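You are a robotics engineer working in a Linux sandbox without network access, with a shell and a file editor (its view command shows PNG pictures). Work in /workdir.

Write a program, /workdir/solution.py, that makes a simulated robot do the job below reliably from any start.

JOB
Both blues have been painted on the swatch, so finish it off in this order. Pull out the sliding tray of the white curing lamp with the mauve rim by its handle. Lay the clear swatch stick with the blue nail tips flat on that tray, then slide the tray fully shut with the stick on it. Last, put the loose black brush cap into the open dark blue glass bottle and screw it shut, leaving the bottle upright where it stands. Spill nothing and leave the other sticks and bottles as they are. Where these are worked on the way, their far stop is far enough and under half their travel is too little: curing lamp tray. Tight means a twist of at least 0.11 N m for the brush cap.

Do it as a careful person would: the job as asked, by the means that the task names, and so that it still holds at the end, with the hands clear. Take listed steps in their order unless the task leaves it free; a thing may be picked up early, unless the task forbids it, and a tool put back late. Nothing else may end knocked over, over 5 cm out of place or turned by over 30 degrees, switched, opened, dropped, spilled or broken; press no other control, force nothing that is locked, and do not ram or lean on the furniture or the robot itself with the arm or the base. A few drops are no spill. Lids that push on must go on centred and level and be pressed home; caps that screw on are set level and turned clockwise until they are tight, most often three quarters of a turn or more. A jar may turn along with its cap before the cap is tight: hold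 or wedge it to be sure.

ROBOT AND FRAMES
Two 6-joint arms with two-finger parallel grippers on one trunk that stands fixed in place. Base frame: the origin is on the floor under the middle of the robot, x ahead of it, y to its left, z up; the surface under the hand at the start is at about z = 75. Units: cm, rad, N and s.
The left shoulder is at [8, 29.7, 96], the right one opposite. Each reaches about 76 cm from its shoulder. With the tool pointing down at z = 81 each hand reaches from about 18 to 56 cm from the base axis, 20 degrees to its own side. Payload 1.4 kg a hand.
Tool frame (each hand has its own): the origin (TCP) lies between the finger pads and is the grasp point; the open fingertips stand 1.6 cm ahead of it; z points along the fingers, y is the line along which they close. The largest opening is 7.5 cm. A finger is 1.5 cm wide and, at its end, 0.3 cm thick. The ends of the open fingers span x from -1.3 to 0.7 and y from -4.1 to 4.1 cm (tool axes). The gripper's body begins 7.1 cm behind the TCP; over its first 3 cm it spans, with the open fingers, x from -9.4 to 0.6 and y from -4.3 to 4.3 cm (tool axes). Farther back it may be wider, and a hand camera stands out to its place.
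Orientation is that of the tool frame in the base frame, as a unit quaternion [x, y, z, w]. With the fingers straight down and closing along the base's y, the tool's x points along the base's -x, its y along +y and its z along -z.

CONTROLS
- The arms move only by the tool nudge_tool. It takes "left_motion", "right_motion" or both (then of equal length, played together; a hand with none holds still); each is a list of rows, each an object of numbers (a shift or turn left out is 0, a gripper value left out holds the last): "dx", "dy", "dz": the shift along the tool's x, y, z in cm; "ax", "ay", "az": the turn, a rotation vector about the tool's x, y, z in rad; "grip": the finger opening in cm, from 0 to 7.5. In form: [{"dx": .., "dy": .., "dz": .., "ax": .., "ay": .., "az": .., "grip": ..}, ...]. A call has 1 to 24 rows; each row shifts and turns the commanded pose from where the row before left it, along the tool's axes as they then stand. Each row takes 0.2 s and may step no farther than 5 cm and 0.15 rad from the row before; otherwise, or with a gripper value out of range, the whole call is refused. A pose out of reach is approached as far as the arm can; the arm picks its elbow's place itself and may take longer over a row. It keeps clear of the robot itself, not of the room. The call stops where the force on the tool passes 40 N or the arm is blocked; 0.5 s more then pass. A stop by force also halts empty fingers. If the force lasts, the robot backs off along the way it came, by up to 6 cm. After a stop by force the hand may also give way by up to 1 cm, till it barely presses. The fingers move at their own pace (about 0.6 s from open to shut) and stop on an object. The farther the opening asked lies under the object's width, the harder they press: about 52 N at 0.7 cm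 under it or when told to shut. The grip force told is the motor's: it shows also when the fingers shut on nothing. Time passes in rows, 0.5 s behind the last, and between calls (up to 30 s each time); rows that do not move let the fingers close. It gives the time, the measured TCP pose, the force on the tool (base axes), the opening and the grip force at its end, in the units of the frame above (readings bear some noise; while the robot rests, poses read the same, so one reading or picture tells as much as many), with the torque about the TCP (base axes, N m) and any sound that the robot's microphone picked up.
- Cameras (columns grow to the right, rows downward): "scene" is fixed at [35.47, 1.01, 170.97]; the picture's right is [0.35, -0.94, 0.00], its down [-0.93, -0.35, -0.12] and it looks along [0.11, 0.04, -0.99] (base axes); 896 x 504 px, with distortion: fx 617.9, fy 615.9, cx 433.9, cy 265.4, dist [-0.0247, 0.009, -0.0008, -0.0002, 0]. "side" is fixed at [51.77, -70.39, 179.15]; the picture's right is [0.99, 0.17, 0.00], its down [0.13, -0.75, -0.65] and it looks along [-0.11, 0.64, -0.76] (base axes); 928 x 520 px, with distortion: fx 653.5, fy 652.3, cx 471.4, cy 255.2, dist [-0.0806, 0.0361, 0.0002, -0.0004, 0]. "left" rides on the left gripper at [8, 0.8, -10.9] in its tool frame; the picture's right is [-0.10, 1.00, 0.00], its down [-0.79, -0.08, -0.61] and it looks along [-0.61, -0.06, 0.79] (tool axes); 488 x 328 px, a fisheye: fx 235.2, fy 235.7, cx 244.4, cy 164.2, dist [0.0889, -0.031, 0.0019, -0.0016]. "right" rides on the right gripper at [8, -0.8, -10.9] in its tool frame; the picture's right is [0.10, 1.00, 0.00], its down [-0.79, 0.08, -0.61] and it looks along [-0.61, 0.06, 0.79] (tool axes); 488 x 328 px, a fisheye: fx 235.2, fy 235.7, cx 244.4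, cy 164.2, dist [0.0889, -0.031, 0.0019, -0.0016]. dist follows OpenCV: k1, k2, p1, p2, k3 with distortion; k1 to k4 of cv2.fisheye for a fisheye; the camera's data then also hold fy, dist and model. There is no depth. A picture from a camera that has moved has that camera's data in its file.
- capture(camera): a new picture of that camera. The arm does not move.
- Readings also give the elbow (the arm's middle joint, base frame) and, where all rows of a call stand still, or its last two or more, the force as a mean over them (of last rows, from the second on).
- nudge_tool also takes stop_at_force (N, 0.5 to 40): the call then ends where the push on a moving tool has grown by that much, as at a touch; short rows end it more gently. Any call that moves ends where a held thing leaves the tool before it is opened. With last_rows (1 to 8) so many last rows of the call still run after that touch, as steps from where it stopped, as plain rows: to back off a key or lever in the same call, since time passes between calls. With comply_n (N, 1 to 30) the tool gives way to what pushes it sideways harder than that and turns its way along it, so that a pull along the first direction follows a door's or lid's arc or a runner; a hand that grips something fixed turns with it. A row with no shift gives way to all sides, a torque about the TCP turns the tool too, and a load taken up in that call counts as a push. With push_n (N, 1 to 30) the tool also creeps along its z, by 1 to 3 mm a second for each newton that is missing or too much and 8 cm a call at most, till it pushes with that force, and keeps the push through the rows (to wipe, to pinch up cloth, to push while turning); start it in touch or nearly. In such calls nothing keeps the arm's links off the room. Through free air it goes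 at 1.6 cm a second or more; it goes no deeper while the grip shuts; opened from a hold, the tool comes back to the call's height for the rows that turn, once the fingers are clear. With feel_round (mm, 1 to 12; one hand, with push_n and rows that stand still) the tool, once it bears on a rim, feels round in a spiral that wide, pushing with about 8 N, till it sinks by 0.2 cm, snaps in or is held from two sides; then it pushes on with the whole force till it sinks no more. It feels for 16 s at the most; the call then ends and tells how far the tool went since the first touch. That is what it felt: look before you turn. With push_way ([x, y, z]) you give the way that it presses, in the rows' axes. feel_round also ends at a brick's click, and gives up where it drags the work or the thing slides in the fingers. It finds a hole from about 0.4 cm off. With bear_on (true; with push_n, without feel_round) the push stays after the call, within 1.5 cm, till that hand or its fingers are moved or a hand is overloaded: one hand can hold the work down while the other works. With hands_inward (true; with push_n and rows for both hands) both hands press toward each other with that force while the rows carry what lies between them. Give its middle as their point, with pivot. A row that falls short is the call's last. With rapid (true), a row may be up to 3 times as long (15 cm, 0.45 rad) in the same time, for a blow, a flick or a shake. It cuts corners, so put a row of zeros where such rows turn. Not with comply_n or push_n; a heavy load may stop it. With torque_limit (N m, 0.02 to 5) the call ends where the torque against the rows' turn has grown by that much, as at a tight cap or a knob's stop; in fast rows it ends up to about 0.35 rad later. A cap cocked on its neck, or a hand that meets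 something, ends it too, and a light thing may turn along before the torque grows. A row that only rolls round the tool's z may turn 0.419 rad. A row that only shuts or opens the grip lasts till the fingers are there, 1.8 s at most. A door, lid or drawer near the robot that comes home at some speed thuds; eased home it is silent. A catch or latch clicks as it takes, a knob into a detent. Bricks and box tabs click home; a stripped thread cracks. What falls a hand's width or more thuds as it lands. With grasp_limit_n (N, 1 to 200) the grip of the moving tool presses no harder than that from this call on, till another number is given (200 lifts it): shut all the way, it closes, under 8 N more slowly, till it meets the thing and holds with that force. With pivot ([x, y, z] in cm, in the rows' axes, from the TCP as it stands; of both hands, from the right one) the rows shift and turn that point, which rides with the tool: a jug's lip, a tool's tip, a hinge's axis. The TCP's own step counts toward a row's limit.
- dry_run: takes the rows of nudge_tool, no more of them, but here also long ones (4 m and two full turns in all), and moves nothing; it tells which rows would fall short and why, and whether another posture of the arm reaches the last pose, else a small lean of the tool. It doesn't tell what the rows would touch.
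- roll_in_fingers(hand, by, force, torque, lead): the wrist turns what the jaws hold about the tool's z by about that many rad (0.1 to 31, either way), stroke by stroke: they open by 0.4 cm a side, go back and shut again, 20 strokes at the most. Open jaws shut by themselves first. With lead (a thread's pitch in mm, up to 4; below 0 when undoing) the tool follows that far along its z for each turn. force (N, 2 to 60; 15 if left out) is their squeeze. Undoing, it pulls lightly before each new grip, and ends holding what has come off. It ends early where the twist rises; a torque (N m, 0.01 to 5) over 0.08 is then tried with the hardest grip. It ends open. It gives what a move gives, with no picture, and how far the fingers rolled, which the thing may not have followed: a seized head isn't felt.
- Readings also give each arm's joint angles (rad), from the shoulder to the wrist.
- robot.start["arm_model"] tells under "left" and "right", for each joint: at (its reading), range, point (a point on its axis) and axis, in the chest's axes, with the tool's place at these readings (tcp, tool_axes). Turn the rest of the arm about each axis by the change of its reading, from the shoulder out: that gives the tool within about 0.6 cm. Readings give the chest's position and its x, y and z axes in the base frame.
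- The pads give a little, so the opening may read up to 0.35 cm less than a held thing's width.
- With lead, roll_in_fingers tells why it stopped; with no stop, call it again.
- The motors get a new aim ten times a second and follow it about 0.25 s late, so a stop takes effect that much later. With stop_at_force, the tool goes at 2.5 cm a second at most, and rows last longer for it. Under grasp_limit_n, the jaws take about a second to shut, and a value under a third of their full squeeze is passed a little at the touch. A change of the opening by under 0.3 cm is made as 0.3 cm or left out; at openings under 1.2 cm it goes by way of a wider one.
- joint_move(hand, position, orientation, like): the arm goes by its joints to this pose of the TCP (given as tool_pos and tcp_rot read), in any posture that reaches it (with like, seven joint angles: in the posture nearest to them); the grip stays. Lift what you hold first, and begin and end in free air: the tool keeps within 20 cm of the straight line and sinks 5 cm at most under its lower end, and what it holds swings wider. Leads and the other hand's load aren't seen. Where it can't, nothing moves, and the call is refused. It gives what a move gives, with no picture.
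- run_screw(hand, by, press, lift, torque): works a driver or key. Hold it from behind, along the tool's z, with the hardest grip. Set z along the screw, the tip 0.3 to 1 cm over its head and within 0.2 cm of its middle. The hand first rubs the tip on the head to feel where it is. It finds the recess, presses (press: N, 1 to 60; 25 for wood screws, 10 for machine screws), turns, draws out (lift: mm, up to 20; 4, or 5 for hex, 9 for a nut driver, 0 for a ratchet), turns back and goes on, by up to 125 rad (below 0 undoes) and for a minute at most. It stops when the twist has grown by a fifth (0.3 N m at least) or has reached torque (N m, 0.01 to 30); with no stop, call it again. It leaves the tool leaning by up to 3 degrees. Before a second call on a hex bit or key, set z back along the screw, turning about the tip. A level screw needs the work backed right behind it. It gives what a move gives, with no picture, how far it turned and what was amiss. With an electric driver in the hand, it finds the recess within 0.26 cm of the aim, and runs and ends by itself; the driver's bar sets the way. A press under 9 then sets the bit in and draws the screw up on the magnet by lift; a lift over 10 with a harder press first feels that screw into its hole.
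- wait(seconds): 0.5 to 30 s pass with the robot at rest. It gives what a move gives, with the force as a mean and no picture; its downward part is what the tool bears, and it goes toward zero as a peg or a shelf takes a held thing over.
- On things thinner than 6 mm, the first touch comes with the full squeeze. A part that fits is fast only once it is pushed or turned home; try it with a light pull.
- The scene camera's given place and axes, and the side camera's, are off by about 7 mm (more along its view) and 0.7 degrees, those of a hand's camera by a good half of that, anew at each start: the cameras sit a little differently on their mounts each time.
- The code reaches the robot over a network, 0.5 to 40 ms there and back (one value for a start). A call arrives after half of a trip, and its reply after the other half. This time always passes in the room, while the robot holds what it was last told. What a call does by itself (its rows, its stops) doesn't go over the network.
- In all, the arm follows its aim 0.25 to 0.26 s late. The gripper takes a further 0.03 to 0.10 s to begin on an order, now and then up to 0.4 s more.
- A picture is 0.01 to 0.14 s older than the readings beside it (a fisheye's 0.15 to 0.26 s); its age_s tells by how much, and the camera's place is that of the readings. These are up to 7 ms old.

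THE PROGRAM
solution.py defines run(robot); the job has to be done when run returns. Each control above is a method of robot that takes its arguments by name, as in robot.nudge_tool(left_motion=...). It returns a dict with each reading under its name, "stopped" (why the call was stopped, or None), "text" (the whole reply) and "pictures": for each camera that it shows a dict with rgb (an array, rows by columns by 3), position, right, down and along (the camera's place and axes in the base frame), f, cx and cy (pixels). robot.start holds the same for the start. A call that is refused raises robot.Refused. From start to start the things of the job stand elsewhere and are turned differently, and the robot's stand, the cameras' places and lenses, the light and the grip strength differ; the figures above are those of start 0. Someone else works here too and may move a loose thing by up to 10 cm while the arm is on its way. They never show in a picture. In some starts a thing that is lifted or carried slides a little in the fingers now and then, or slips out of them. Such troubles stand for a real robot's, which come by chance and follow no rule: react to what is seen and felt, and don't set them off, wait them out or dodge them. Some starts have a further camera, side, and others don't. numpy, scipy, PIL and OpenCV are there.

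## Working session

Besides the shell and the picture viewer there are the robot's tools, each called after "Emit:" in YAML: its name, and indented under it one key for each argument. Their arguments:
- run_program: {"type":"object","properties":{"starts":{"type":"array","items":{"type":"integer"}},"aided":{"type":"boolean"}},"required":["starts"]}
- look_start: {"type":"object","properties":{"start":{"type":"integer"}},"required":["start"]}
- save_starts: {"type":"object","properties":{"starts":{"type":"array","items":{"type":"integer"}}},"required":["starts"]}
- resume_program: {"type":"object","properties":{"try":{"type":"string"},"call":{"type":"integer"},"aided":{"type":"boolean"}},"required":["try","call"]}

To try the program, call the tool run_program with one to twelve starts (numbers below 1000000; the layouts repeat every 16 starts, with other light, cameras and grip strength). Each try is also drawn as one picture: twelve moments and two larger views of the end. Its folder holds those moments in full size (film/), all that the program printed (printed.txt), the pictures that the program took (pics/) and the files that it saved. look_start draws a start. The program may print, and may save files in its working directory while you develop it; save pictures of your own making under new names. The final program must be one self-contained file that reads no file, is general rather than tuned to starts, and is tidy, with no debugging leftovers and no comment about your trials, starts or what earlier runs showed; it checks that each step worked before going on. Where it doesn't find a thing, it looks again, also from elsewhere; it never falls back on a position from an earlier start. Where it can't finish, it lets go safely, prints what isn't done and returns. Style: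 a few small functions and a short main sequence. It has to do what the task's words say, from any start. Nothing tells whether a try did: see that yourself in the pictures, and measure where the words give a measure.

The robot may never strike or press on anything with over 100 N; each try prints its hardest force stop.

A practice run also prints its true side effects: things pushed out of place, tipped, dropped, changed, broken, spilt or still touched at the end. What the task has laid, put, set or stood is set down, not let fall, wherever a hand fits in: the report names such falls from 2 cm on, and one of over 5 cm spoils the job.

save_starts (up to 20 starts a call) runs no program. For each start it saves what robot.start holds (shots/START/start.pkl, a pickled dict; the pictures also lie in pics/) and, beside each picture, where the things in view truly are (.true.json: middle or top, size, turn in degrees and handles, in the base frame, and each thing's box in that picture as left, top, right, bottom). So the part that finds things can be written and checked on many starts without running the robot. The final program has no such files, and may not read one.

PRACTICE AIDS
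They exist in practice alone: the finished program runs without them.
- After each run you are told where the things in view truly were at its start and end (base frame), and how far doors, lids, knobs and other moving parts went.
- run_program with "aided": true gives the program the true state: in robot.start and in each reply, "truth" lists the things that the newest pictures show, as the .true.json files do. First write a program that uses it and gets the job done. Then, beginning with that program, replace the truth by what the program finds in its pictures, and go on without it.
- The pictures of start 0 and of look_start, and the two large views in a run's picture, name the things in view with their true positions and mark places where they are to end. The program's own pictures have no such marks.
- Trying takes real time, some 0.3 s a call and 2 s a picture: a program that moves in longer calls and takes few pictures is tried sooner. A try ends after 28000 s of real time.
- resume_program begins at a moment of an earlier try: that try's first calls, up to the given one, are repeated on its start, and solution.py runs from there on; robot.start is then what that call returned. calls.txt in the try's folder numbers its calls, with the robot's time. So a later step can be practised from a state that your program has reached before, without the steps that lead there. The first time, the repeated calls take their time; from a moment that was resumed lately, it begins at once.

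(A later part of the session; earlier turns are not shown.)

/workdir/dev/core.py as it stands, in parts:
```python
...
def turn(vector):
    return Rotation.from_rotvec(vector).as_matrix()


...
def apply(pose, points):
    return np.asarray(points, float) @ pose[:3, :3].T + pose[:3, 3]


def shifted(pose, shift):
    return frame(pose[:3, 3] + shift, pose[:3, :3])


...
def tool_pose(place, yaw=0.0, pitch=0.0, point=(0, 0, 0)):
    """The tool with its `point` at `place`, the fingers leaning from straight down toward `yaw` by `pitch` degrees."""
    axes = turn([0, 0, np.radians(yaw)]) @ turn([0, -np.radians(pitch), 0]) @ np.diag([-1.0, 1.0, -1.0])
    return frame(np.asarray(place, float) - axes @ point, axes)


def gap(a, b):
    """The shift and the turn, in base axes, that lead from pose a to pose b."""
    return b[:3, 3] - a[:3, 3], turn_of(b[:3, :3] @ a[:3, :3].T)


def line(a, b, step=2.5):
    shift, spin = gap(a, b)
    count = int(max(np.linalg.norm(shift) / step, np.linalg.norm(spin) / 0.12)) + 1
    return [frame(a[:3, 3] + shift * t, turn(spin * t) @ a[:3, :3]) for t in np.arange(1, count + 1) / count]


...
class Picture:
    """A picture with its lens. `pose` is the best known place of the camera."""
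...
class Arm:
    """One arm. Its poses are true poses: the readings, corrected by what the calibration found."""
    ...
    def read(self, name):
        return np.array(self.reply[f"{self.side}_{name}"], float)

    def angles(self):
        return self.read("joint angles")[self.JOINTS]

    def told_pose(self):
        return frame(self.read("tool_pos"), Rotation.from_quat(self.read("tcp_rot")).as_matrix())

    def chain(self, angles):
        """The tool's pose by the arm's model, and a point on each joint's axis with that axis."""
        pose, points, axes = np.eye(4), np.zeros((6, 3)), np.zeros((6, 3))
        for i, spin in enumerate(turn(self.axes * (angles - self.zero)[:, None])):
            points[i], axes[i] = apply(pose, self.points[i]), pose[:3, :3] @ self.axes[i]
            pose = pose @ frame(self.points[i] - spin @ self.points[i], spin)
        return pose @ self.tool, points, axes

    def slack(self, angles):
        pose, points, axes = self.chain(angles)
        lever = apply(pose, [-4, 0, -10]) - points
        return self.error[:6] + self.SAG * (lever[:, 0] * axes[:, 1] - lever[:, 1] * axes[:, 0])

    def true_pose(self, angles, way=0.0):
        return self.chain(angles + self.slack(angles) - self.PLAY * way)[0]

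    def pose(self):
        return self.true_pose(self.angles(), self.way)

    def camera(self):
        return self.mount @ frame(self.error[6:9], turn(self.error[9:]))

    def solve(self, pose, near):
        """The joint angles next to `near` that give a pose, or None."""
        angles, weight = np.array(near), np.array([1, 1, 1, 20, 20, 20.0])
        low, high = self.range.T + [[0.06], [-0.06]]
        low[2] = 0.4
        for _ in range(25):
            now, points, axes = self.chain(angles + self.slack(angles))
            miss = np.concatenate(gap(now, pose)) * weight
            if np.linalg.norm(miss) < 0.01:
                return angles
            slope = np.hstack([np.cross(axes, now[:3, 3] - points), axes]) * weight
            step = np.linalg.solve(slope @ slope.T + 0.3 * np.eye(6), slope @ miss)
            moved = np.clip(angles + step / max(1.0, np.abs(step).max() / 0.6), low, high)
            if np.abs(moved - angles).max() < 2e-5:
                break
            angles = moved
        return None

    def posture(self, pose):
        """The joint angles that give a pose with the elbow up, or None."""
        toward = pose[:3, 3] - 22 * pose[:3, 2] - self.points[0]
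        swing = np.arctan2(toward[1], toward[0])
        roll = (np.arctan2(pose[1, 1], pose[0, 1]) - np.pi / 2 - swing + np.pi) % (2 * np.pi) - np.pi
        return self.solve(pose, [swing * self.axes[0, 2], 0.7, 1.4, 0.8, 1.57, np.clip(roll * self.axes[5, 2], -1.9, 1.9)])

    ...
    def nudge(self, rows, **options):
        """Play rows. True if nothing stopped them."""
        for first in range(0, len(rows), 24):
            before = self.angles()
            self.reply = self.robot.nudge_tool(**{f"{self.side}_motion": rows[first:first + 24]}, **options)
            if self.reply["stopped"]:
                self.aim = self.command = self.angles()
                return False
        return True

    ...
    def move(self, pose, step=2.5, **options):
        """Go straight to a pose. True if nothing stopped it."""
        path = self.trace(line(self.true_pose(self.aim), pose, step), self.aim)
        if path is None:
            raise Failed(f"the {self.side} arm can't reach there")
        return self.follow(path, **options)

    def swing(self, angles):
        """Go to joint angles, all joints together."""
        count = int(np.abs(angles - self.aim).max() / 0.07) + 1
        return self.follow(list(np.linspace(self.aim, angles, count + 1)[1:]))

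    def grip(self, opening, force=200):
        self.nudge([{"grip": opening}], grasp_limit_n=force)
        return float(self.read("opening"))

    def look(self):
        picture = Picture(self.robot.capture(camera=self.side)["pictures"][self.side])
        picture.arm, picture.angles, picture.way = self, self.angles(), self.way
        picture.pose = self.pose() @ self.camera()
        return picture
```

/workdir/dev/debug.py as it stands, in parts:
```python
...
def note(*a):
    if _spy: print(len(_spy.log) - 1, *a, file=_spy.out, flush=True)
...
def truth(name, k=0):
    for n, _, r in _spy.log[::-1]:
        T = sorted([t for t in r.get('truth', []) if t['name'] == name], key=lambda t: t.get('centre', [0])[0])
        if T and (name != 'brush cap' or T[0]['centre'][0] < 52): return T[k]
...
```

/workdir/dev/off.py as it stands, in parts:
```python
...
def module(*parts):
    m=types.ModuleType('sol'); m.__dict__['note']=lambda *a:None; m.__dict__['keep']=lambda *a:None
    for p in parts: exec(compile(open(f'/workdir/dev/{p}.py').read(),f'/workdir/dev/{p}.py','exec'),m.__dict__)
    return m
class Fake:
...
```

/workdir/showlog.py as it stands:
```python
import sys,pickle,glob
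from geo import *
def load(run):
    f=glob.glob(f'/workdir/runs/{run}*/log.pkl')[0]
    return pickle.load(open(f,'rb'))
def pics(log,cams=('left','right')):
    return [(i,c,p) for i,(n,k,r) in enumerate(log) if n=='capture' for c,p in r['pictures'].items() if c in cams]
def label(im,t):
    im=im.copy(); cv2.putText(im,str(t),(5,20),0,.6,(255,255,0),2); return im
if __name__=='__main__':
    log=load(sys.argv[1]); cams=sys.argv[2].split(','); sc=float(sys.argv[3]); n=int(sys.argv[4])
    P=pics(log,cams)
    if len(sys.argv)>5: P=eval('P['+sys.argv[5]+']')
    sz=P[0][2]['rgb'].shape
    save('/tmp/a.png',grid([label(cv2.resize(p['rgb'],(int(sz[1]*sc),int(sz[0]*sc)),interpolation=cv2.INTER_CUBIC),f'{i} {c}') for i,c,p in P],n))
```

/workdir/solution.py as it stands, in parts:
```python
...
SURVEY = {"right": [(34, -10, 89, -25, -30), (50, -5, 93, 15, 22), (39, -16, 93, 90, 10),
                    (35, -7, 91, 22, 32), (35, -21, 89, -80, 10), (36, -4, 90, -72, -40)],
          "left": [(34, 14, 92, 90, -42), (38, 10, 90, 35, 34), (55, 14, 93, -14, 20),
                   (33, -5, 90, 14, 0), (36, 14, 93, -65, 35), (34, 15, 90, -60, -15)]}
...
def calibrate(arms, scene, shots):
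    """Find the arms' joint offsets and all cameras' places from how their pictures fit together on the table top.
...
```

View /tmp/a.png

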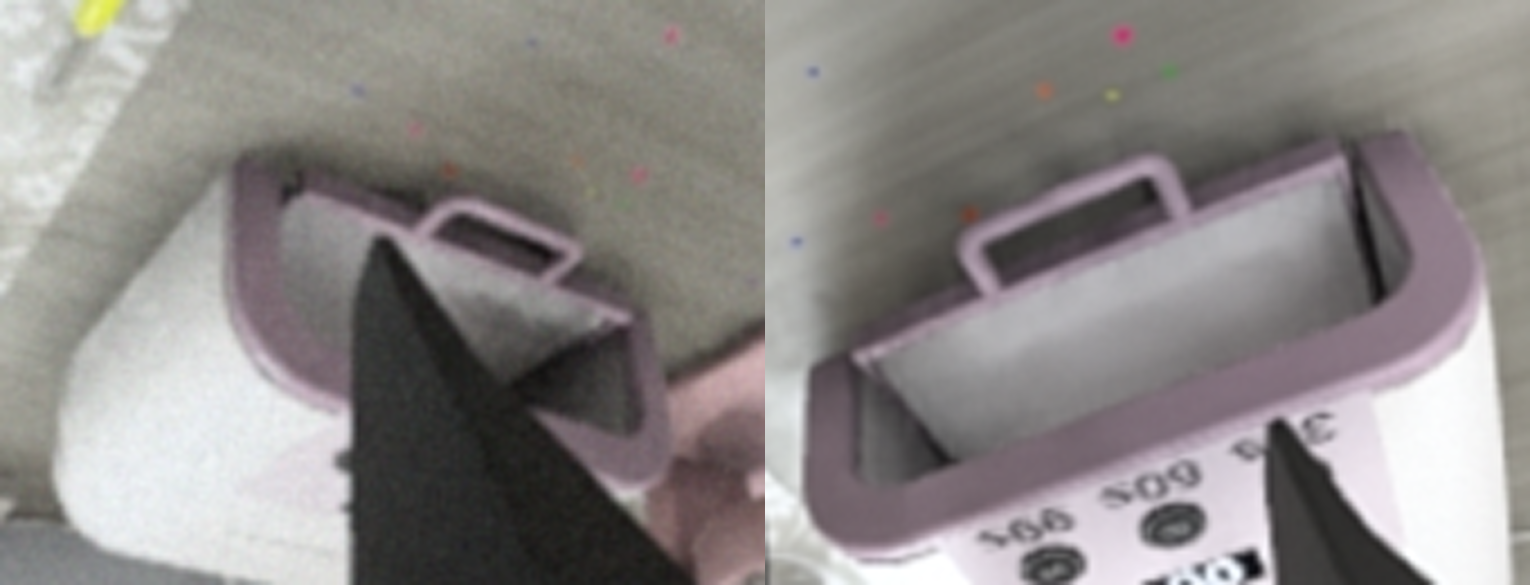

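```bash
cd /workdir && python3 - <<'E'
import re
s=open('dev/core.py').read()
s=s.replace('''    def angles(self):
        return self.read("joint angles")[self.JOINTS]
''','''    def angles(self, told=None):
        """The joint angles, refined by the tool's pose, which is told more finely."""
        angles = self.read("joint angles")[self.JOINTS]
        for _ in range(2):
            angles = angles + self.step(angles, self.told_pose() if told is None else told, 30)[0]
        return angles
''')
s=s.replace('''    def solve(self, pose, near):
        """The joint angles next to `near` that give a pose, or None."""
        angles, weight = np.array(near), np.array([1, 1, 1, 20, 20, 20.0])
        low, high = self.range.T + [[0.06], [-0.06]]
        low[2] = 0.4
        for _ in range(25):
            now, points, axes = self.chain(angles + self.slack(angles))
            miss = np.concatenate(gap(now, pose)) * weight
            if np.linalg.norm(miss) < 0.01:
                return angles
            slope = np.hstack([np.cross(axes, now[:3, 3] - points), axes]) * weight
            step = np.linalg.solve(slope @ slope.T + 0.3 * np.eye(6), slope @ miss)
''','''    def step(self, angles, pose, damping):
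        """A change of the model's joint angles toward a pose, and how far that pose is."""
        now, points, axes = self.chain(angles)
        weight = np.array([1, 1, 1, 20, 20, 20.0])
        miss = np.concatenate(gap(now, pose)) * weight
        slope = np.hstack([np.cross(axes, now[:3, 3] - points), axes]) * weight
        return np.linalg.solve(slope @ slope.T + damping * np.eye(6), slope @ miss), np.linalg.norm(miss)

    def solve(self, pose, near):
        """The joint angles next to `near` that give a pose, or None."""
        angles = np.array(near)
        low, high = self.range.T + [[0.06], [-0.06]]
        low[2] = 0.4
        for _ in range(25):
            step, miss = self.step(angles + self.slack(angles), pose, 0.3)
            if miss < 0.01:
                return angles
''')
s=s.replace('''            before = self.angles()
''','')
s=s.replace('''    def grip(self, opening, force=200):''','''    def settle(self, tolerance=0.08):
        """In free air, shake the joints' friction loose until the tool stands at its aim."""
        for _ in range(7):
            if np.linalg.norm(gap(self.pose(), self.true_pose(self.aim))[0] * [1, 1, 0.7]) < tolerance:
                break
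            command = self.command + 0.8 * (self.aim - self.angles()) - 0.5 * self.FRICTION * self.way
            rows = self.rows([command + 1.5 * self.FRICTION * swing for swing in (1, -0.8, 0.6, -0.4, 0.2, 0)])
            self.command, self.way = command, np.zeros(6)
            self.nudge(rows)

    def glide(self, pose, step=0.5, lag=0.7):
        """Go to a pose in short steps, making up each step's miss in the next. False if the tool is held back by `lag`."""
        for stop in line(self.true_pose(self.aim), pose, step):
            self.command = self.command + 0.5 * (self.aim - self.angles())
            moved = self.move(stop)
            note('   glide', gap(self.true_pose(self.aim), self.pose())[0] * 10, self.read('force'))
            if not moved or np.linalg.norm(gap(self.pose(), stop)[0]) > lag:
                return False
        return True

    def grip(self, opening, force=200):''')
s=s.replace('''        picture.arm, picture.angles, picture.way = self, self.angles(), self.way
        picture.pose = self.pose() @ self.camera()''','''        picture.arm, picture.angles, picture.way = self, self.angles(picture.told @ np.linalg.inv(self.mount)), self.way
        picture.pose = self.true_pose(picture.angles, self.way) @ self.camera()''')
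open('dev/core.py','w').write(s)
E
cat > dev/e5.py <<'E'

TIP = np.array([0.4, 0, 1.6])
def park(a): a.swing(a.posture(tool_pose([28,42*np.sign(a.points[0,1]),100])))
def rise(a,z=90):
    T=a.true_pose(a.aim)
    if T[2,3]<z: a.move(shifted(T,[0,0,z-T[2,3]]))
def state(a,t): note(t,'miss',gap(a.true_pose(a.aim),a.pose())[0]*10,'F',a.read('force'),'M',a.read('wrist_torque'),'open',a.read('opening'),a.read('grasp_force'))
def setup(robot):
    arms=[Arm(robot,s) for s in('right','left')]
    for a in arms: park(a)
    scene=Picture(robot.capture(camera='scene')['pictures']['scene']); shots=[]
    for a in arms:
        for *p,yaw,pitch in SURVEY[a.side]:
            a.swing(a.posture(tool_pose(p,yaw,pitch))); shots.append(a.look())
        park(a)
    note(calibrate(arms,scene,shots))
    for a in arms: note(np.degrees(a.error[:6]),a.error[6:9],np.degrees(a.error[9:]))
    return arms,scene
def view(a,target,dist,yaw,down):
    """camera at dist from target, looking along yaw, down degrees under the horizon; fingers below"""
    pitch=90-down-37.6
    T=tool_pose([0,0,0],yaw,pitch); C=T@a.camera()
    look=C[:3,:3]@turn([np.radians(18),0,0])[:,2]
    return shifted(T,np.array(target)-dist*look-C[:3,3])
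def run(robot):
    (R,L),scene=setup(robot)
    h=np.array(truth('curing lamp tray')['handles'][0])
    # table touches
    for a,p,yaw,pitch,op in((L,[36,16],0,30,2.5),(L,[36,16],0,0,2.5),(L,[36,16],0,-25,2.5),(R,[32,-20],0,38,3.5),(R,[32,-20],0,0,3.5)):
        a.grip(op); T=tool_pose([*p,76.2],yaw,pitch,TIP)
        a.swing(a.posture(shifted(T,[0,0,10]))); a.move(T); a.settle(); state(a,f'touch {a.side} {pitch}')
        for k in range(1,11):
            a.move(shifted(T,[0,0,-.25*k])); note('   ',76.2-.25*k,apply(a.pose(),TIP),a.read('force'))
        rise(a)
        if pitch in(-25,) : park(a)
    park(R)
    a=L; a.grip(7.5); G=tool_pose(h+[.3,0,-.7],0,38,TIP)
    a.swing(a.posture(shifted(G,[-6,0,9]))); a.look()
    a.move(shifted(G,[-2.5,0,1])); a.settle(); state(a,'before handle'); a.look()
    note(a.glide(G)); state(a,'at handle'); a.look()
    a.grip(0); state(a,'shut'); a.look()
    for k in range(1,14):
        a.move(shifted(G,[-k,0,0])); state(a,f'pull {k}'); 
        if k in(3,12,13): a.look(); note(truth('curing lamp tray')['now'])
    a.move(shifted(G,[-12.3,0,0])); a.grip(7.5); state(a,'let go')
    a.move(shifted(G,[-14,0,2])); rise(a); a.look(); note(truth('curing lamp tray')['now'])
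    park(a); robot.capture(camera='scene')
    for yaw,pitch,p in((20,20,h+[-16,-6,12]),(70,0,h+[-10,-9,10])):
        q=R.posture(tool_pose(p,yaw,pitch))
        if q is not None: R.swing(q); R.look()
    park(R)
    G2=shifted(G,[-truth('curing lamp tray')['now'],0,0])
    a.swing(a.posture(shifted(G2,[-6,0,9]))); a.move(shifted(G2,[-2.5,0,1])); a.settle(); a.glide(G2); a.grip(0)
    a.move(shifted(G,[-2,0,0])); state(a,'push')
    for k in np.arange(-1.6,1.3,.4):
        a.move(shifted(G,[k,0,0])); state(a,f'push {k:.1f}'); a.look(); note(truth('curing lamp tray')['now'])
    a.move(G); a.grip(7.5); a.move(shifted(G,[-2.5,0,1])); rise(a); a.look(); note(truth('curing lamp tray')['now']); park(a)
E
cat > b.sh <<'E'
#!/bin/bash
cd /workdir; cat $(for p in "$@"; do echo dev/$p.py; done) dev/debug.py > solution.py; python3 -m py_compile solution.py
E
chmod +x b.sh; ./b.sh core calib e5; python3 - <<'E'
from showlog import *
from dev.off import *
log=load('006_start0'); m=module('core'); 
for side in('right','left'):
  a=m.Arm(Fake(log[0][2]),side)
  for i,(n,k,r) in enumerate(log[:20]):
    if n=='nudge_tool' and side+'_motion' in k: a.reply=r; print(np.degrees(a.angles()-a.read('joint angles')[a.JOINTS]), m.gap(a.chain(a.angles())[0],a.told_pose())[0]*10)
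E
```

```text
[ 0.06 -0.03  0.04 -0.01 -0.05  0.06] [-0.  0. -0.]
[ 0.    0.05 -0.03  0.05 -0.03 -0.02] [0.01 0.   0.  ]
[ 0.03  0.05 -0.22  0.13  0.05 -0.11] [0.06 0.03 0.03]
[ 0.01 -0.07 -0.07 -0.05 -0.01 -0.03] [-0. -0. -0.]
[-0.05 -0.09  0.06 -0.08  0.03  0.02] [-0.   -0.   -0.01]
[ 0.    0.04 -0.03 -0.01  0.08 -0.04] [0. 0. 0.]
[ 0.07 -0.04  0.   -0.01  0.01  0.05] [-0.  0. -0.]
[ 0.06 -0.01  0.06 -0.03 -0.    0.02] [-0.  0. -0.]
[ 0.08 -0.11  0.04 -0.08  0.05 -0.03] [-0.01  0.   -0.01]
[-0.09 -0.06 -0.02 -0.03 -0.07  0.04] [-0.  0. -0.]
[-0.03  0.05 -0.12  0.18  0.12 -0.04] [0.01 0.01 0.01]
[ 0.01 -0.09 -0.01 -0.03  0.11  0.16] [-0.01 -0.01 -0.  ]
```

Emit:
run_program:
  starts: [1]
  aided: true

```text
start 1: the program ran to its end; ended at 134 s after 73 calls; force stops 0; side effects: none; picture: runs/008_start1/film.png
truly, at the start (base frame, cm): curing lamp tray middle [70.7, 4.5, 76.2], slid to 0.0 (shut 0.0, open 12.5); blue swatch stick middle [30.8, 6.5, 75.2], turned -102.0 degrees; curing lamp bed top [72.0, 4.5, 76.2], turned -90.0 degrees; blue polish bottle middle [32.0, -10.4, 77.6], turned -91.0 degrees; brush cap middle [41.7, -20.2, 75.9], turned -90.0 degrees; practice tip stick middle [51.3, 30.3, 75.2], turned -90.0 degrees; practice tip stick middle [54.4, 30.2, 75.2], turned -92.0 degrees; thirty second button middle [67.5, 8.1, 84.3], slid to -0.0 (shut 0.0, open 0.2); sixty second button middle [67.5, 4.5, 84.3], slid to -0.0 (shut 0.0, open 0.2); practice tip stick middle [57.5, 29.0, 75.2], turned -89.0 degrees; yellow swatch stick middle [59.5, -12.4, 75.3], turned 179.0 degrees; ninety-nine second button middle [67.5, 0.9, 84.3], slid to -0.0 (shut 0.0, open 0.2); brush cap middle [57.8, -32.4, 76.0], turned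 -47.0 degrees; dryer fan middle [67.6, 27.5, 83.2], turned to -0.0 degrees (shut 0.0, open 360.0); green swatch stick middle [58.1, -36.3, 75.3], turned -177.0 degrees; nail dryer middle [68.0, 27.5, 79.9], turned -90.0 degrees
truly, at the end (base frame, cm): curing lamp tray middle [70.7, 4.5, 76.2], slid to 0.0 (shut 0.0, open 12.5); blue swatch stick middle [30.8, 6.5, 75.2], turned -102.0 degrees; curing lamp bed top [72.0, 4.5, 76.2], turned -90.0 degrees; blue polish bottle middle [32.0, -10.4, 77.6], turned -91.0 degrees; practice tip stick middle [51.3, 30.3, 75.2], turned -90.0 degrees; practice tip stick middle [54.4, 30.2, 75.2], turned -92.0 degrees; practice tip stick middle [57.5, 29.0, 75.2], turned -89.0 degrees; thirty second button middle [67.5, 8.1, 84.3], slid to -0.0 (shut 0.0, open 0.2); dryer fan middle [67.6, 27.5, 83.2], turned to -0.0 degrees (shut 0.0, open 360.0); sixty second button middle [67.5, 4.5, 84.3], slid to -0.0 (shut 0.0, open 0.2); brush cap middle [41.7, -20.2, 75.9], turned -90.0 degrees; ninety-nine second button middle [67.5, 0.9, 84.3], slid to -0.0 (shut 0.0, open 0.2); nail dryer middle [68.0, 27.5, 79.9], turned -90.0 degrees; brush cap middle [57.8, -32.4, 76.0], turned -47.0 degrees; dryer switch middle [72.4, 21.7, 76.8], turned to -12.0 degrees (shut -12.0, open 12.0); pink swatch stick middle [57.8, -47.2, 75.3], turned -179.0 degrees
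truly, parts that move: curing lamp tray slides from 0 (shut) to 125 (open) mm: 0 at the start, 0 to 0 on the way, 0 at the end; thirty second button slides from 0 (shut) to 2 (open) mm: -0 at the start, -0 to -0 on the way, -0 at the end; sixty second button slides from 0 (shut) to 2 (open) mm: -0 at the start, -0 to -0 on the way, -0 at the end; ninety-nine second button slides from 0 (shut) to 2 (open) mm: -0 at the start, -0 to -0 on the way, -0 at the end; dryer fan turns from 0 (shut) to 360 (open) degrees: -0 at the start, -0 to -0 on the way, -0 at the end; dryer switch turns from -12 (shut) to 12 (open) degrees: -12 at the start, -12 to -12 on the way, -12 at the end
Traceback (most recent call last):
  File "solution.py", line 471, in run
    try: _run(_spy)
         ~~~~^^^^^^
  File "solution.py", line 411, in run
    a.swing(a.posture(shifted(T,[0,0,10]))); a.move(T); a.settle(); state(a,f'touch {a.side} {pitch}')
    ~~~~~~~^^^^^^^^^^^^^^^^^^^^^^^^^^^^^^^^
  File "solution.py", line 243, in swing
    count = int(np.abs(angles - self.aim).max() / 0.07) + 1
                       ~~~~~~~^~~~~~~~~~
TypeError: unsupported operand type(s) for -: 'NoneType' and 'float'
```

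```bash
cd /workdir && cat runs/008_start1/notes.txt; python3 - <<'E'
from showlog import *
from dev.off import *
log=load('008_start1'); m=module('core'); a=m.Arm(Fake(log[0][2]),'right'); print(np.degrees(a.range), a.points, a.axes, a.zero,a.tool)
for p in([32,-20],[36,-12],[40,-10]):
  for pitch in (38,20,0):
    print(p,pitch,[a.posture(m.tool_pose([*p,z],0,pitch)) is not None for z in(77,82,87,92)])
E
```

```text
32 0.9166666666666666
32 [-0.77  1.05 -1.62  1.92 -0.14  0.23] [ 0.28 -0.02 -0.52] [-0.68 -0.28  0.14]
32 [ 0.53 -0.13 -0.55 -0.55 -1.11  2.92] [ 0.04 -0.01 -0.5 ] [ 0.13  0.01 -0.3 ]
40 touch left 30 miss [0.42 0.08 0.89] F [-0.2  0.   0. ] M [-0.03 -0.02  0.  ] open 2.55 0.0
41     75.95 [35.89 15.98 75.85] [ 1.8 -0.4  0.9]
42     75.7 [35.81 16.02 75.69] [1.2 0.6 2.4]
43     75.45 [35.85 16.1  75.38] [-0.2  0.   3. ]
44     75.2 [35.85 16.07 75.2 ] [ 0.7 -1.1  0.9]
45     74.95 [35.82 16.17 74.96] [-2.1  1.2  4.9]
46     74.7 [35.8  16.09 74.93] [-1.8  1.1  6.8]
47     74.45 [35.81 16.09 74.92] [-3.9  2.1  9.4]
48     74.2 [35.81 16.09 74.9 ] [-5.5  2.5 14.4]
49     73.95 [35.82 16.09 74.89] [-6.9  2.4 17.8]
50     73.7 [35.82 16.07 74.88] [-6.3  3.8 22.1]
61 touch left 0 miss [ 2.11 -0.31  1.02] F [-1.9  0.5  1.3] M [0.01 0.02 0.  ] open 2.55 0.0
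62     75.95 [36.11 15.91 76.  ] [-0.3  0.   1.3]
63     75.7 [35.83 16.07 75.59] [-2.   0.8  1.9]
64     75.45 [35.77 16.07 75.39] [-1.4  0.9  1.1]
65     75.2 [35.82 16.03 75.15] [-1.1  0.2  1.1]
66     74.95 [35.92 15.97 74.99] [0.3 0.1 3.5]
67     74.7 [35.9  15.95 74.97] [-3.3  1.   5.8]
68     74.45 [35.93 16.   74.98] [-0.6  0.1  5.3]
69     74.2 [35.95 16.07 74.94] [-1.9  0.   7.9]
70     73.95 [35.94 16.04 74.93] [-0.4  0.2  8.3]
71     73.7 [35.94 16.04 74.93] [-1.9 -0.4  8. ]
[[-148.  173.]
 [ -88.  118.]
 [   2.  175.]
 [ -88.   88.]
 [   2.  178.]
 [-118.  118.]] [[  6.01 -30.03  91.91]
 [  7.75 -29.05  96.  ]
 [ 12.92 -26.14 121.73]
 [ 34.74 -13.86 124.81]
 [ 38.21 -11.92 117.42]
 [ 34.76 -13.83 113.88]] [[ 0.    0.    1.  ]
 [-0.49  0.87  0.  ]
 [-0.49  0.87  0.  ]
 [-0.49  0.87  0.  ]
 [-0.87 -0.49 -0.  ]
 [-0.    0.01 -1.  ]] [0.51 0.23 1.46 1.45 1.56 0.51] [[ -1.    -0.    -0.    30.36]
 [ -0.     1.     0.01 -13.73]
 [  0.     0.01  -1.   100.78]
 [  0.     0.     0.     1.  ]]
[32, -20] 38 [True, True, True, True]
[32, -20] 20 [True, True, True, True]
[32, -20] 0 [True, True, True, True]
[36, -12] 38 [True, True, True, True]
[36, -12] 20 [True, True, True, True]
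[36, -12] 0 [True, True, True, True]
[40, -10] 38 [True, True, True, True]
[40, -10] 20 [True, True, True, True]
[40, -10] 0 [True, True, True, True]
```

```bash
cd /workdir && python3 - <<'E'
from showlog import *
from dev.off import *
log=load('008_start1'); m=module('core'); a=m.Arm(Fake(log[0][2]),'left')
for i in list(range(36,42))+list(range(52,64)):
    n,k,r=log[i]; a.reply=r; print(i,len(k['left_motion']),np.degrees(a.angles()),a.read('tool_pos'),a.read('force'))
E
```

```text
36 6 [ 28.72  18.22 139.56  -3.51 105.29  22.73] [35.22 17.09 77.39] [ 0.8 -1.5 -1.4]
37 6 [ 28.52  17.96 139.49  -3.46 105.24  22.73] [35.36 17.13 77.54] [-1.4  0.  -0.4]
38 6 [ 28.58  18.04 139.14  -3.44 105.26  22.76] [35.55 16.99 77.63] [-2.1  1.8 -0.3]
39 6 [ 28.64  17.55 139.27  -2.75 105.4   23.3 ] [35.36 17.06 77.76] [-1.3  1.2 -2.3]
40 6 [ 28.6   17.65 139.29  -3.21 105.22  22.55] [35.47 17.02 77.75] [-0.2  0.   0. ]
41 1 [ 28.81  18.58 139.27  -3.59 105.28  22.58] [35.32 16.99 77.32] [ 1.8 -0.4  0.9]
52 1 [ 28.59  -0.73 125.56  28.83 105.15  22.66] [35.56 16.95 90.12] [-0.9  0.7 -2.6]
53 8 [21.32 25.88 96.49 58.68 91.21 18.59] [36.21 17.05 87.73] [-6.7  2.2 -0.8]
54 4 [ 21.3   36.28 105.92  38.7   91.14  18.68] [36.22 17.03 77.62] [0.3 0.1 1.4]
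55 6 [ 21.32  36.47 105.98  38.88  90.98  18.82] [36.03 17.03 77.52] [ 1.2 -1.2 -1.1]
56 6 [ 21.45  36.36 105.94  39.03  90.98  18.95] [36.   16.95 77.6 ] [-0.6 -1.2 -1.3]
57 6 [ 21.45  35.77 106.13  39.    91.13  19.06] [36.08 16.96 77.86] [-0.9  0.6  1.1]
58 6 [ 21.25  35.88 105.94  38.79  91.    18.97] [36.29 16.97 77.84] [ 3.8 -0.7 -2.5]
59 6 [ 21.18  35.81 106.33  38.51  91.11  19.13] [36.19 17.07 77.75] [ 1.2 -0.1 -1.2]
60 6 [ 21.37  36.01 105.71  39.36  91.31  18.64] [36.18 17.06 77.87] [-1.4  1.8  0.3]
61 6 [ 21.24  36.05 105.59  39.01  91.11  19.07] [36.39 16.96 77.86] [-1.9  0.5  1.3]
62 1 [ 21.39  36.32 105.96  38.36  91.1   19.11] [36.29 16.9  77.56] [-0.3  0.   1.3]
63 1 [ 21.28  36.83 106.39  38.    91.02  19.01] [36.01 17.06 77.15] [-2.   0.8  1.9]
```

```bash
cd /workdir && sed -i 's/((L,\[36,16\],0,30,2.5),(L,\[36,16\],0,0,2.5),(L,\[36,16\],0,-25,2.5),(R,\[32,-20\],0,38,3.5),(R,\[32,-20\],0,0,3.5))/((R,[36,-28],0,38,3.5),(R,[36,-28],0,0,3.5),(R,[34,-28],-60,-25,3.5))/; s/range(1,11)/range(1,9)/; /if pitch in(-25,)/d' dev/e5.py && ./b.sh core calib e5
```

```text
(no output)
```

Emit:
run_program:
  starts: [0]
  aided: true

```text
start 0: the program ran to its end; ended at 228 s after 161 calls; force stops 0; side effects: cure lamp was pushed out of place; picture: runs/009_start0/film.png
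truly, at the start (base frame, cm): curing lamp tray middle [70.7, 14.5, 76.2], slid to 0.0 (shut 0.0, open 12.5); blue swatch stick middle [45.8, 19.4, 75.2], turned -151.0 degrees; curing lamp bed top [72.0, 14.5, 76.2], turned -90.0 degrees; blue polish bottle middle [46.3, 1.4, 77.6], turned -166.0 degrees; brush cap middle [41.7, -10.2, 75.9], turned -90.0 degrees; practice tip stick middle [51.3, 40.3, 75.2], turned -90.0 degrees; practice tip stick middle [54.4, 40.2, 75.2], turned -92.0 degrees; practice tip stick middle [57.5, 39.0, 75.2], turned -89.0 degrees; thirty second button middle [67.5, 18.1, 84.3], slid to -0.0 (shut 0.0, open 0.2); sixty second button middle [67.5, 14.5, 84.3], slid to -0.0 (shut 0.0, open 0.2); dryer fan middle [67.6, 37.5, 83.2], turned to -0.0 degrees (shut 0.0, open 360.0); ninety-nine second button middle [67.5, 10.9, 84.3], slid to -0.0 (shut 0.0, open 0.2); yellow swatch stick middle [59.5, -2.4, 75.3], turned 179.0 degrees; nail dryer middle [68.0, 37.5, 79.9], turned -90.0 degrees; brush cap middle [57.8, -22.4, 76.0], turned -47.0 degrees; green swatch stick middle [58.1, -26.3, 75.3], turned -177.0 degrees
truly, at the end (base frame, cm): curing lamp tray middle [65.2, 12.9, 76.2], slid to 0.12 (shut 0.0, open 12.5); blue swatch stick middle [45.8, 19.4, 75.2], turned -151.0 degrees; curing lamp bed top [66.5, 13.2, 76.2], turned -78.0 degrees; blue polish bottle middle [46.3, 1.4, 77.6], turned -166.0 degrees; practice tip stick middle [51.3, 40.3, 75.2], turned -90.0 degrees; practice tip stick middle [54.4, 40.2, 75.2], turned -92.0 degrees; practice tip stick middle [57.5, 39.0, 75.2], turned -89.0 degrees; purple swatch stick middle [57.6, -43.5, 75.3], turned -178.0 degrees; lint-free wipe middle [55.6, -51.6, 75.0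], its own corners [[52.2, -48.7, 75.0], [52.8, -54.9, 75.0], [59.0, -54.5, 75.0], [58.4, -48.3, 75.0]], 100% lying open; pink swatch stick middle [57.8, -37.2, 75.3], turned -179.0 degrees; orange swatch stick middle [58.2, -40.3, 75.3], turned 178.0 degrees; lint-free wipe middle [53.9, -59.1, 75.0], its own corners [[51.1, -55.6, 75.0], [50.5, -61.8, 75.1], [56.7, -62.6, 75.0], [57.3, -56.4, 75.1]], 100% lying open; brush cap middle [57.8, -22.4, 76.0], turned -47.0 degrees; green swatch stick middle [58.1, -26.3, 75.3], turned -177.0 degrees; brush cap middle [41.7, -10.2, 75.9], turned -90.0 degrees; dryer fan middle [67.6, 37.5, 83.2], turned to -0.0 degrees (shut 0.0, open 360.0)
truly, parts that move: curing lamp tray slides from 0 (shut) to 125 (open) mm: 0 at the start, 0 to 1.2 on the way, 1.2 at the end; thirty second button slides from 0 (shut) to 2 (open) mm: -0 at the start, -0 to -0 on the way, -0 at the end; sixty second button slides from 0 (shut) to 2 (open) mm: -0 at the start, -0 to -0 on the way, -0 at the end; dryer fan turns from 0 (shut) to 360 (open) degrees: -0 at the start, -0 to -0 on the way, -0 at the end; ninety-nine second button slides from 0 (shut) to 2 (open) mm: -0 at the start, -0 to -0 on the way, -0 at the end; dryer switch turns from -12 (shut) to 12 (open) degrees: -12 at the start, -12 to -12 on the way, -12 at the end
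```

```bash
cd /workdir && cat runs/009_start0/notes.txt
```

```text
32 1.0
32 [ 1.65 -0.01 -0.02  0.99  2.24 -2.1 ] [-0.24  0.16  0.24] [ 0.26 -0.52 -0.09]
32 [-0.61  0.42 -0.48  3.76  0.75 -5.88] [-0.01  0.09 -0.82] [0.05 0.23 0.44]
39 touch right 38 miss [-0.09 -0.22  0.5 ] F [-1.5  0.5  0.4] M [ 0.01  0.02 -0.04] open 3.52 0.0
40     75.95 [ 35.91 -28.02  75.9 ] [-1.3  0.1  1.5]
41     75.7 [ 35.94 -28.04  75.64] [-0.8  0.8  3.3]
42     75.45 [ 35.96 -28.01  75.43] [0.4 0.5 3.2]
43     75.2 [ 35.94 -28.03  75.12] [1.4 0.1 3.9]
44     74.95 [ 35.96 -28.06  74.96] [-2.   0.5  6.9]
45     74.7 [ 35.96 -28.05  74.94] [-4.1  0.4  9.4]
46     74.45 [ 35.97 -28.02  74.88] [-6.8  0.8 17.1]
47     74.2 [ 35.97 -28.07  74.85] [-10.8   0.9  22.3]
55 touch right 0 miss [-0.26 -0.52  0.14] F [ 1.7  0.6 -1.6] M [-0.04  0.01 -0.02] open 3.52 0.0
56     75.95 [ 36.19 -28.03  76.02] [-0.1  0.4  2.4]
57     75.7 [ 35.94 -28.08  75.71] [ 1.6 -0.3  0.8]
58     75.45 [ 35.99 -28.08  75.49] [-1.5 -0.5  3.3]
59     75.2 [ 36.04 -28.02  75.25] [-1.3  0.1  1.4]
60     74.95 [ 35.98 -28.02  75.04] [0.5 0.1 1.3]
61     74.7 [ 35.95 -28.07  74.81] [-0.2 -0.8  2.6]
62     74.45 [ 35.95 -28.07  74.79] [-1.6 -0.3  5.9]
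63     74.2 [ 35.96 -28.08  74.78] [-2.5 -0.7  5.6]
70 touch right -25 miss [-0.12  0.33  0.4 ] F [-1.   0.1 -0.1] M [-0.02 -0.02 -0.02] open 3.52 0.1
71     75.95 [ 34.13 -27.93  76.01] [-4.9  1.8  2.9]
72     75.7 [ 34.05 -27.99  75.84] [-0.2 -0.7  1. ]
73     75.45 [ 34.07 -28.01  75.54] [ 0.9 -0.2  1.1]
74     75.2 [ 34.07 -27.97  75.37] [0.1 0.5 3. ]
75     74.95 [ 34.08 -27.99  75.35] [-0.7  0.2  3.9]
76     74.7 [ 34.07 -27.96  75.34] [ 0.8 -0.4  5.1]
77     74.45 [ 34.09 -27.94  75.33] [-0.8 -0.6  6.3]
78     74.2 [ 34.13 -27.99  75.29] [-0.4 -0.7  7.2]
91 before handle miss [-0.14 -0.26  0.47] F [-5.5  2.9  0. ] M [ 0.01 -0.07  0.02] open 7.52 0.0
93    glide [ 1.24 -1.55  4.29] [-10.1   2.8   3.1]
94    glide [ 0.79 -2.64  3.52] [-6.6  1.   0.7]
95    glide [ 1.   -2.64  3.47] [-8.   2.7  1.4]
96    glide [ 0.97 -3.09  4.64] [-7.9  2.5  0.8]
97    glide [ 1.59 -3.3   4.67] [-10.9   3.5   1.6]
98    glide [-0.78 -3.08  5.92] [-9.1  2.5  1.8]
98 True
98 at handle miss [-0.78 -3.08  5.92] F [-9.1  2.5  1.8] M [-0.04 -0.26  0.11] open 7.52 0.2
100 shut miss [  2.85 -10.53   9.7 ] F [-1.9 -0.9  2.5] M [ 0.08 -0.09  0.1 ] open 0.0 39.1
102 pull 1 miss [ 7.25 -4.82  7.92] F [ 9.3 -2.3 -1.3] M [-0.05 -0.09 -0.04] open 0.0 39.4
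103 pull 2 miss [ 9.58 -2.9   8.31] F [ 8.3 -2.6 -3.4] M [-0.02 -0.01 -0.11] open 0.0 39.4
104 pull 3 miss [3.68 0.21 2.38] F [ 4.2 -1.8 -2.2] M [ 0.03 -0.05 -0.07] open 0.0 39.2
105 0.01
106 pull 4 miss [ 0.01  0.68 -1.53] F [ 7.1 -2.  -1.8] M [ 0.03  0.12 -0.08] open 0.0 40.0
107 pull 5 miss [ 0.6   0.03 -1.22] F [ 7.3 -1.6 -2. ] M [ 0.05  0.09 -0.08] open 0.0 39.2
108 pull 6 miss [ 1.1   0.09 -0.64] F [ 9.6 -2.6 -3.3] M [ 0.05  0.14 -0.08] open 0.0 39.1
109 pull 7 miss [ 1.    0.45 -0.72] F [ 4.6  0.8 -0.4] M [-0.04  0.14 -0.1 ] open 0.0 40.0
110 pull 8 miss [ 0.9   0.31 -1.29] F [ 5.1 -1.5 -2.1] M [ 0.01  0.06 -0.1 ] open 0.0 39.3
111 pull 9 miss [ 0.85 -0.3  -0.73] F [ 4.6 -2.5 -2.7] M [ 0.    0.08 -0.06] open 0.0 40.0
112 pull 10 miss [ 0.29 -0.25 -0.47] F [ 5.8 -1.8 -2.5] M [ 0.02  0.1  -0.06] open 0.0 40.0
113 pull 11 miss [ 0.45 -0.24 -1.39] F [ 4.9 -1.2 -2.2] M [ 0.    0.08 -0.06] open 0.0 40.0
114 pull 12 miss [ 0.23 -0.67 -1.44] F [ 2.  -0.6 -2.7] M [ 0.02  0.06 -0.09] open 0.0 39.4
115 0.01
116 pull 13 miss [ 0.28 -0.69 -1.37] F [ 6.8 -2.2 -3.4] M [ 0.04  0.12 -0.11] open 0.0 39.5
117 0.01
119 let go miss [ 1.31 -2.92 -0.23] F [-3.5  1.5  1.6] M [-0.03 -0.06  0.01] open 7.52 0.1
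122 0.01
134    glide [ 0.6  -2.13  2.9 ] [-9.2  4.4  1.6]
135    glide [ 0.22 -1.65  1.84] [-6.2  2.1  1.7]
136    glide [-1.24 -2.3   3.17] [-10.5   2.3   3. ]
137    glide [-5.09 -2.09  4.54] [-9.   1.6  5.2]
139 push miss [11.38 -0.56  7.28] F [ 9.4 -1.4 -1.6] M [-0.02  0.1  -0.08] open 0.0 39.9
140 push -1.6 miss [ 6.31 -0.91  6.98] F [-2.3  0.9  1.4] M [-0.03 -0.06  0.03] open 0.0 40.4
141 0.0
142 push -1.2 miss [ 4.12 -0.49  5.21] F [-8.1  2.3  1.6] M [ 0.   -0.05  0.03] open 0.0 40.7
143 0.0
144 push -0.8 miss [ 1.55 -1.07  3.88] F [-8.2  2.6  1.6] M [-0.05 -0.11  0.08] open 0.0 40.2
145 0.0
146 push -0.4 miss [ 0.47 -1.53  3.4 ] F [-6.8  1.6  1.1] M [-0.03 -0.08  0.07] open 0.0 40.1
147 0.0
148 push -0.0 miss [-0.89 -1.42  3.93] F [-7.9  2.6  0.4] M [-0.04 -0.09  0.05] open 0.0 39.8
149 0.0
150 push 0.4 miss [-2.94 -2.29  4.17] F [-13.1   3.3   2.6] M [ 0.   -0.22  0.06] open 0.0 40.5
151 0.0
152 push 0.8 miss [-3.87 -3.25  5.33] F [-9.   2.1  1.5] M [ 0.   -0.26  0.06] open 0.0 39.7
153 0.0
154 push 1.2 miss [-3.42 -3.92  5.61] F [-11.    2.1   2.5] M [-0.05 -0.26  0.11] open 0.0 40.3
155 0.0
160 0.12
```

View /workdir/runs/009_start0/film.png

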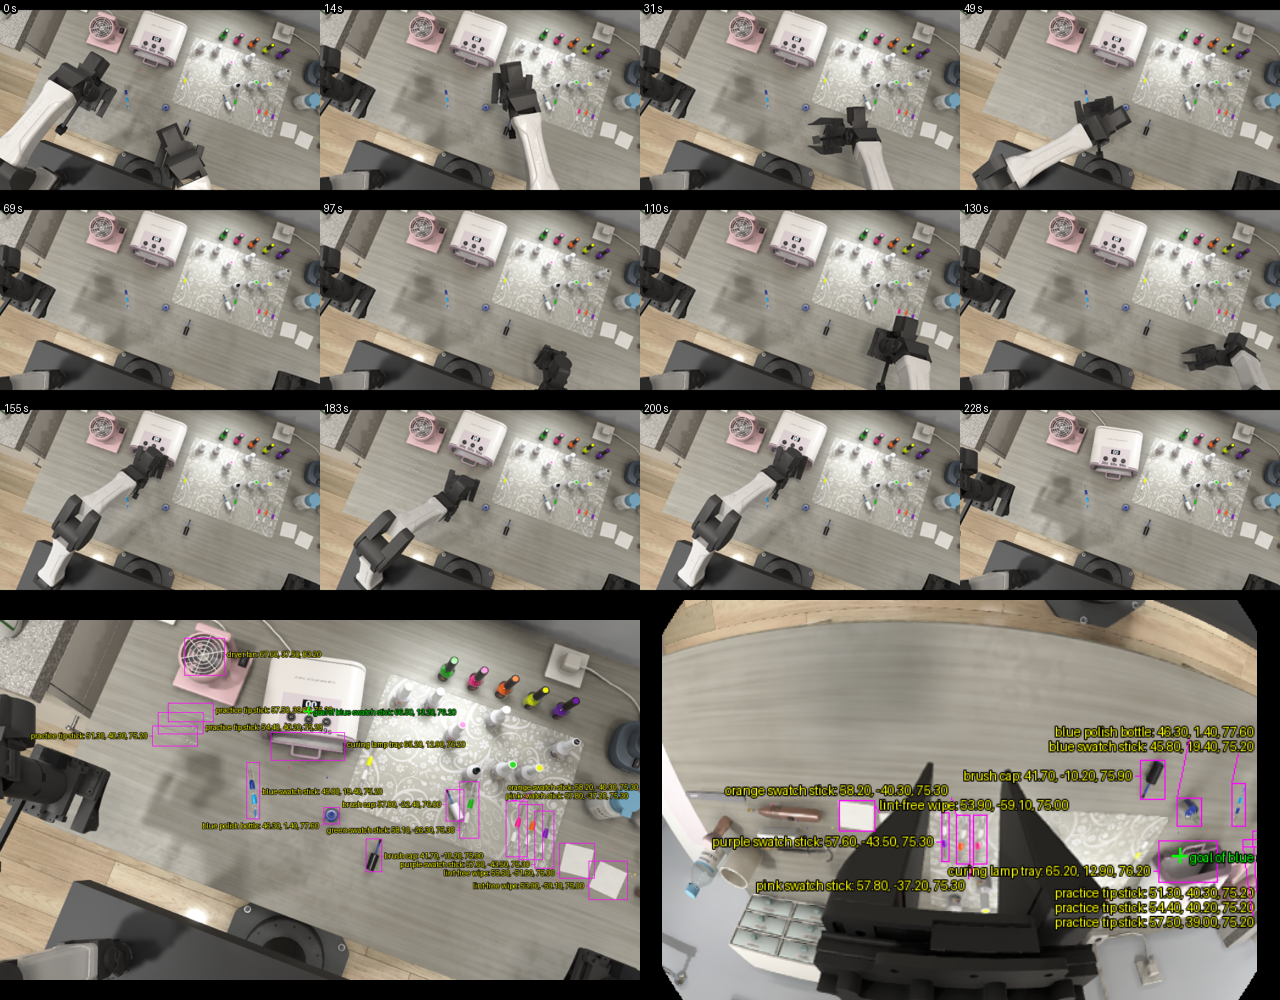

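```bash
cd /workdir && python3 showlog.py 009_start0 left,right 1.05 3 12:24
```

```text
(no output)
```

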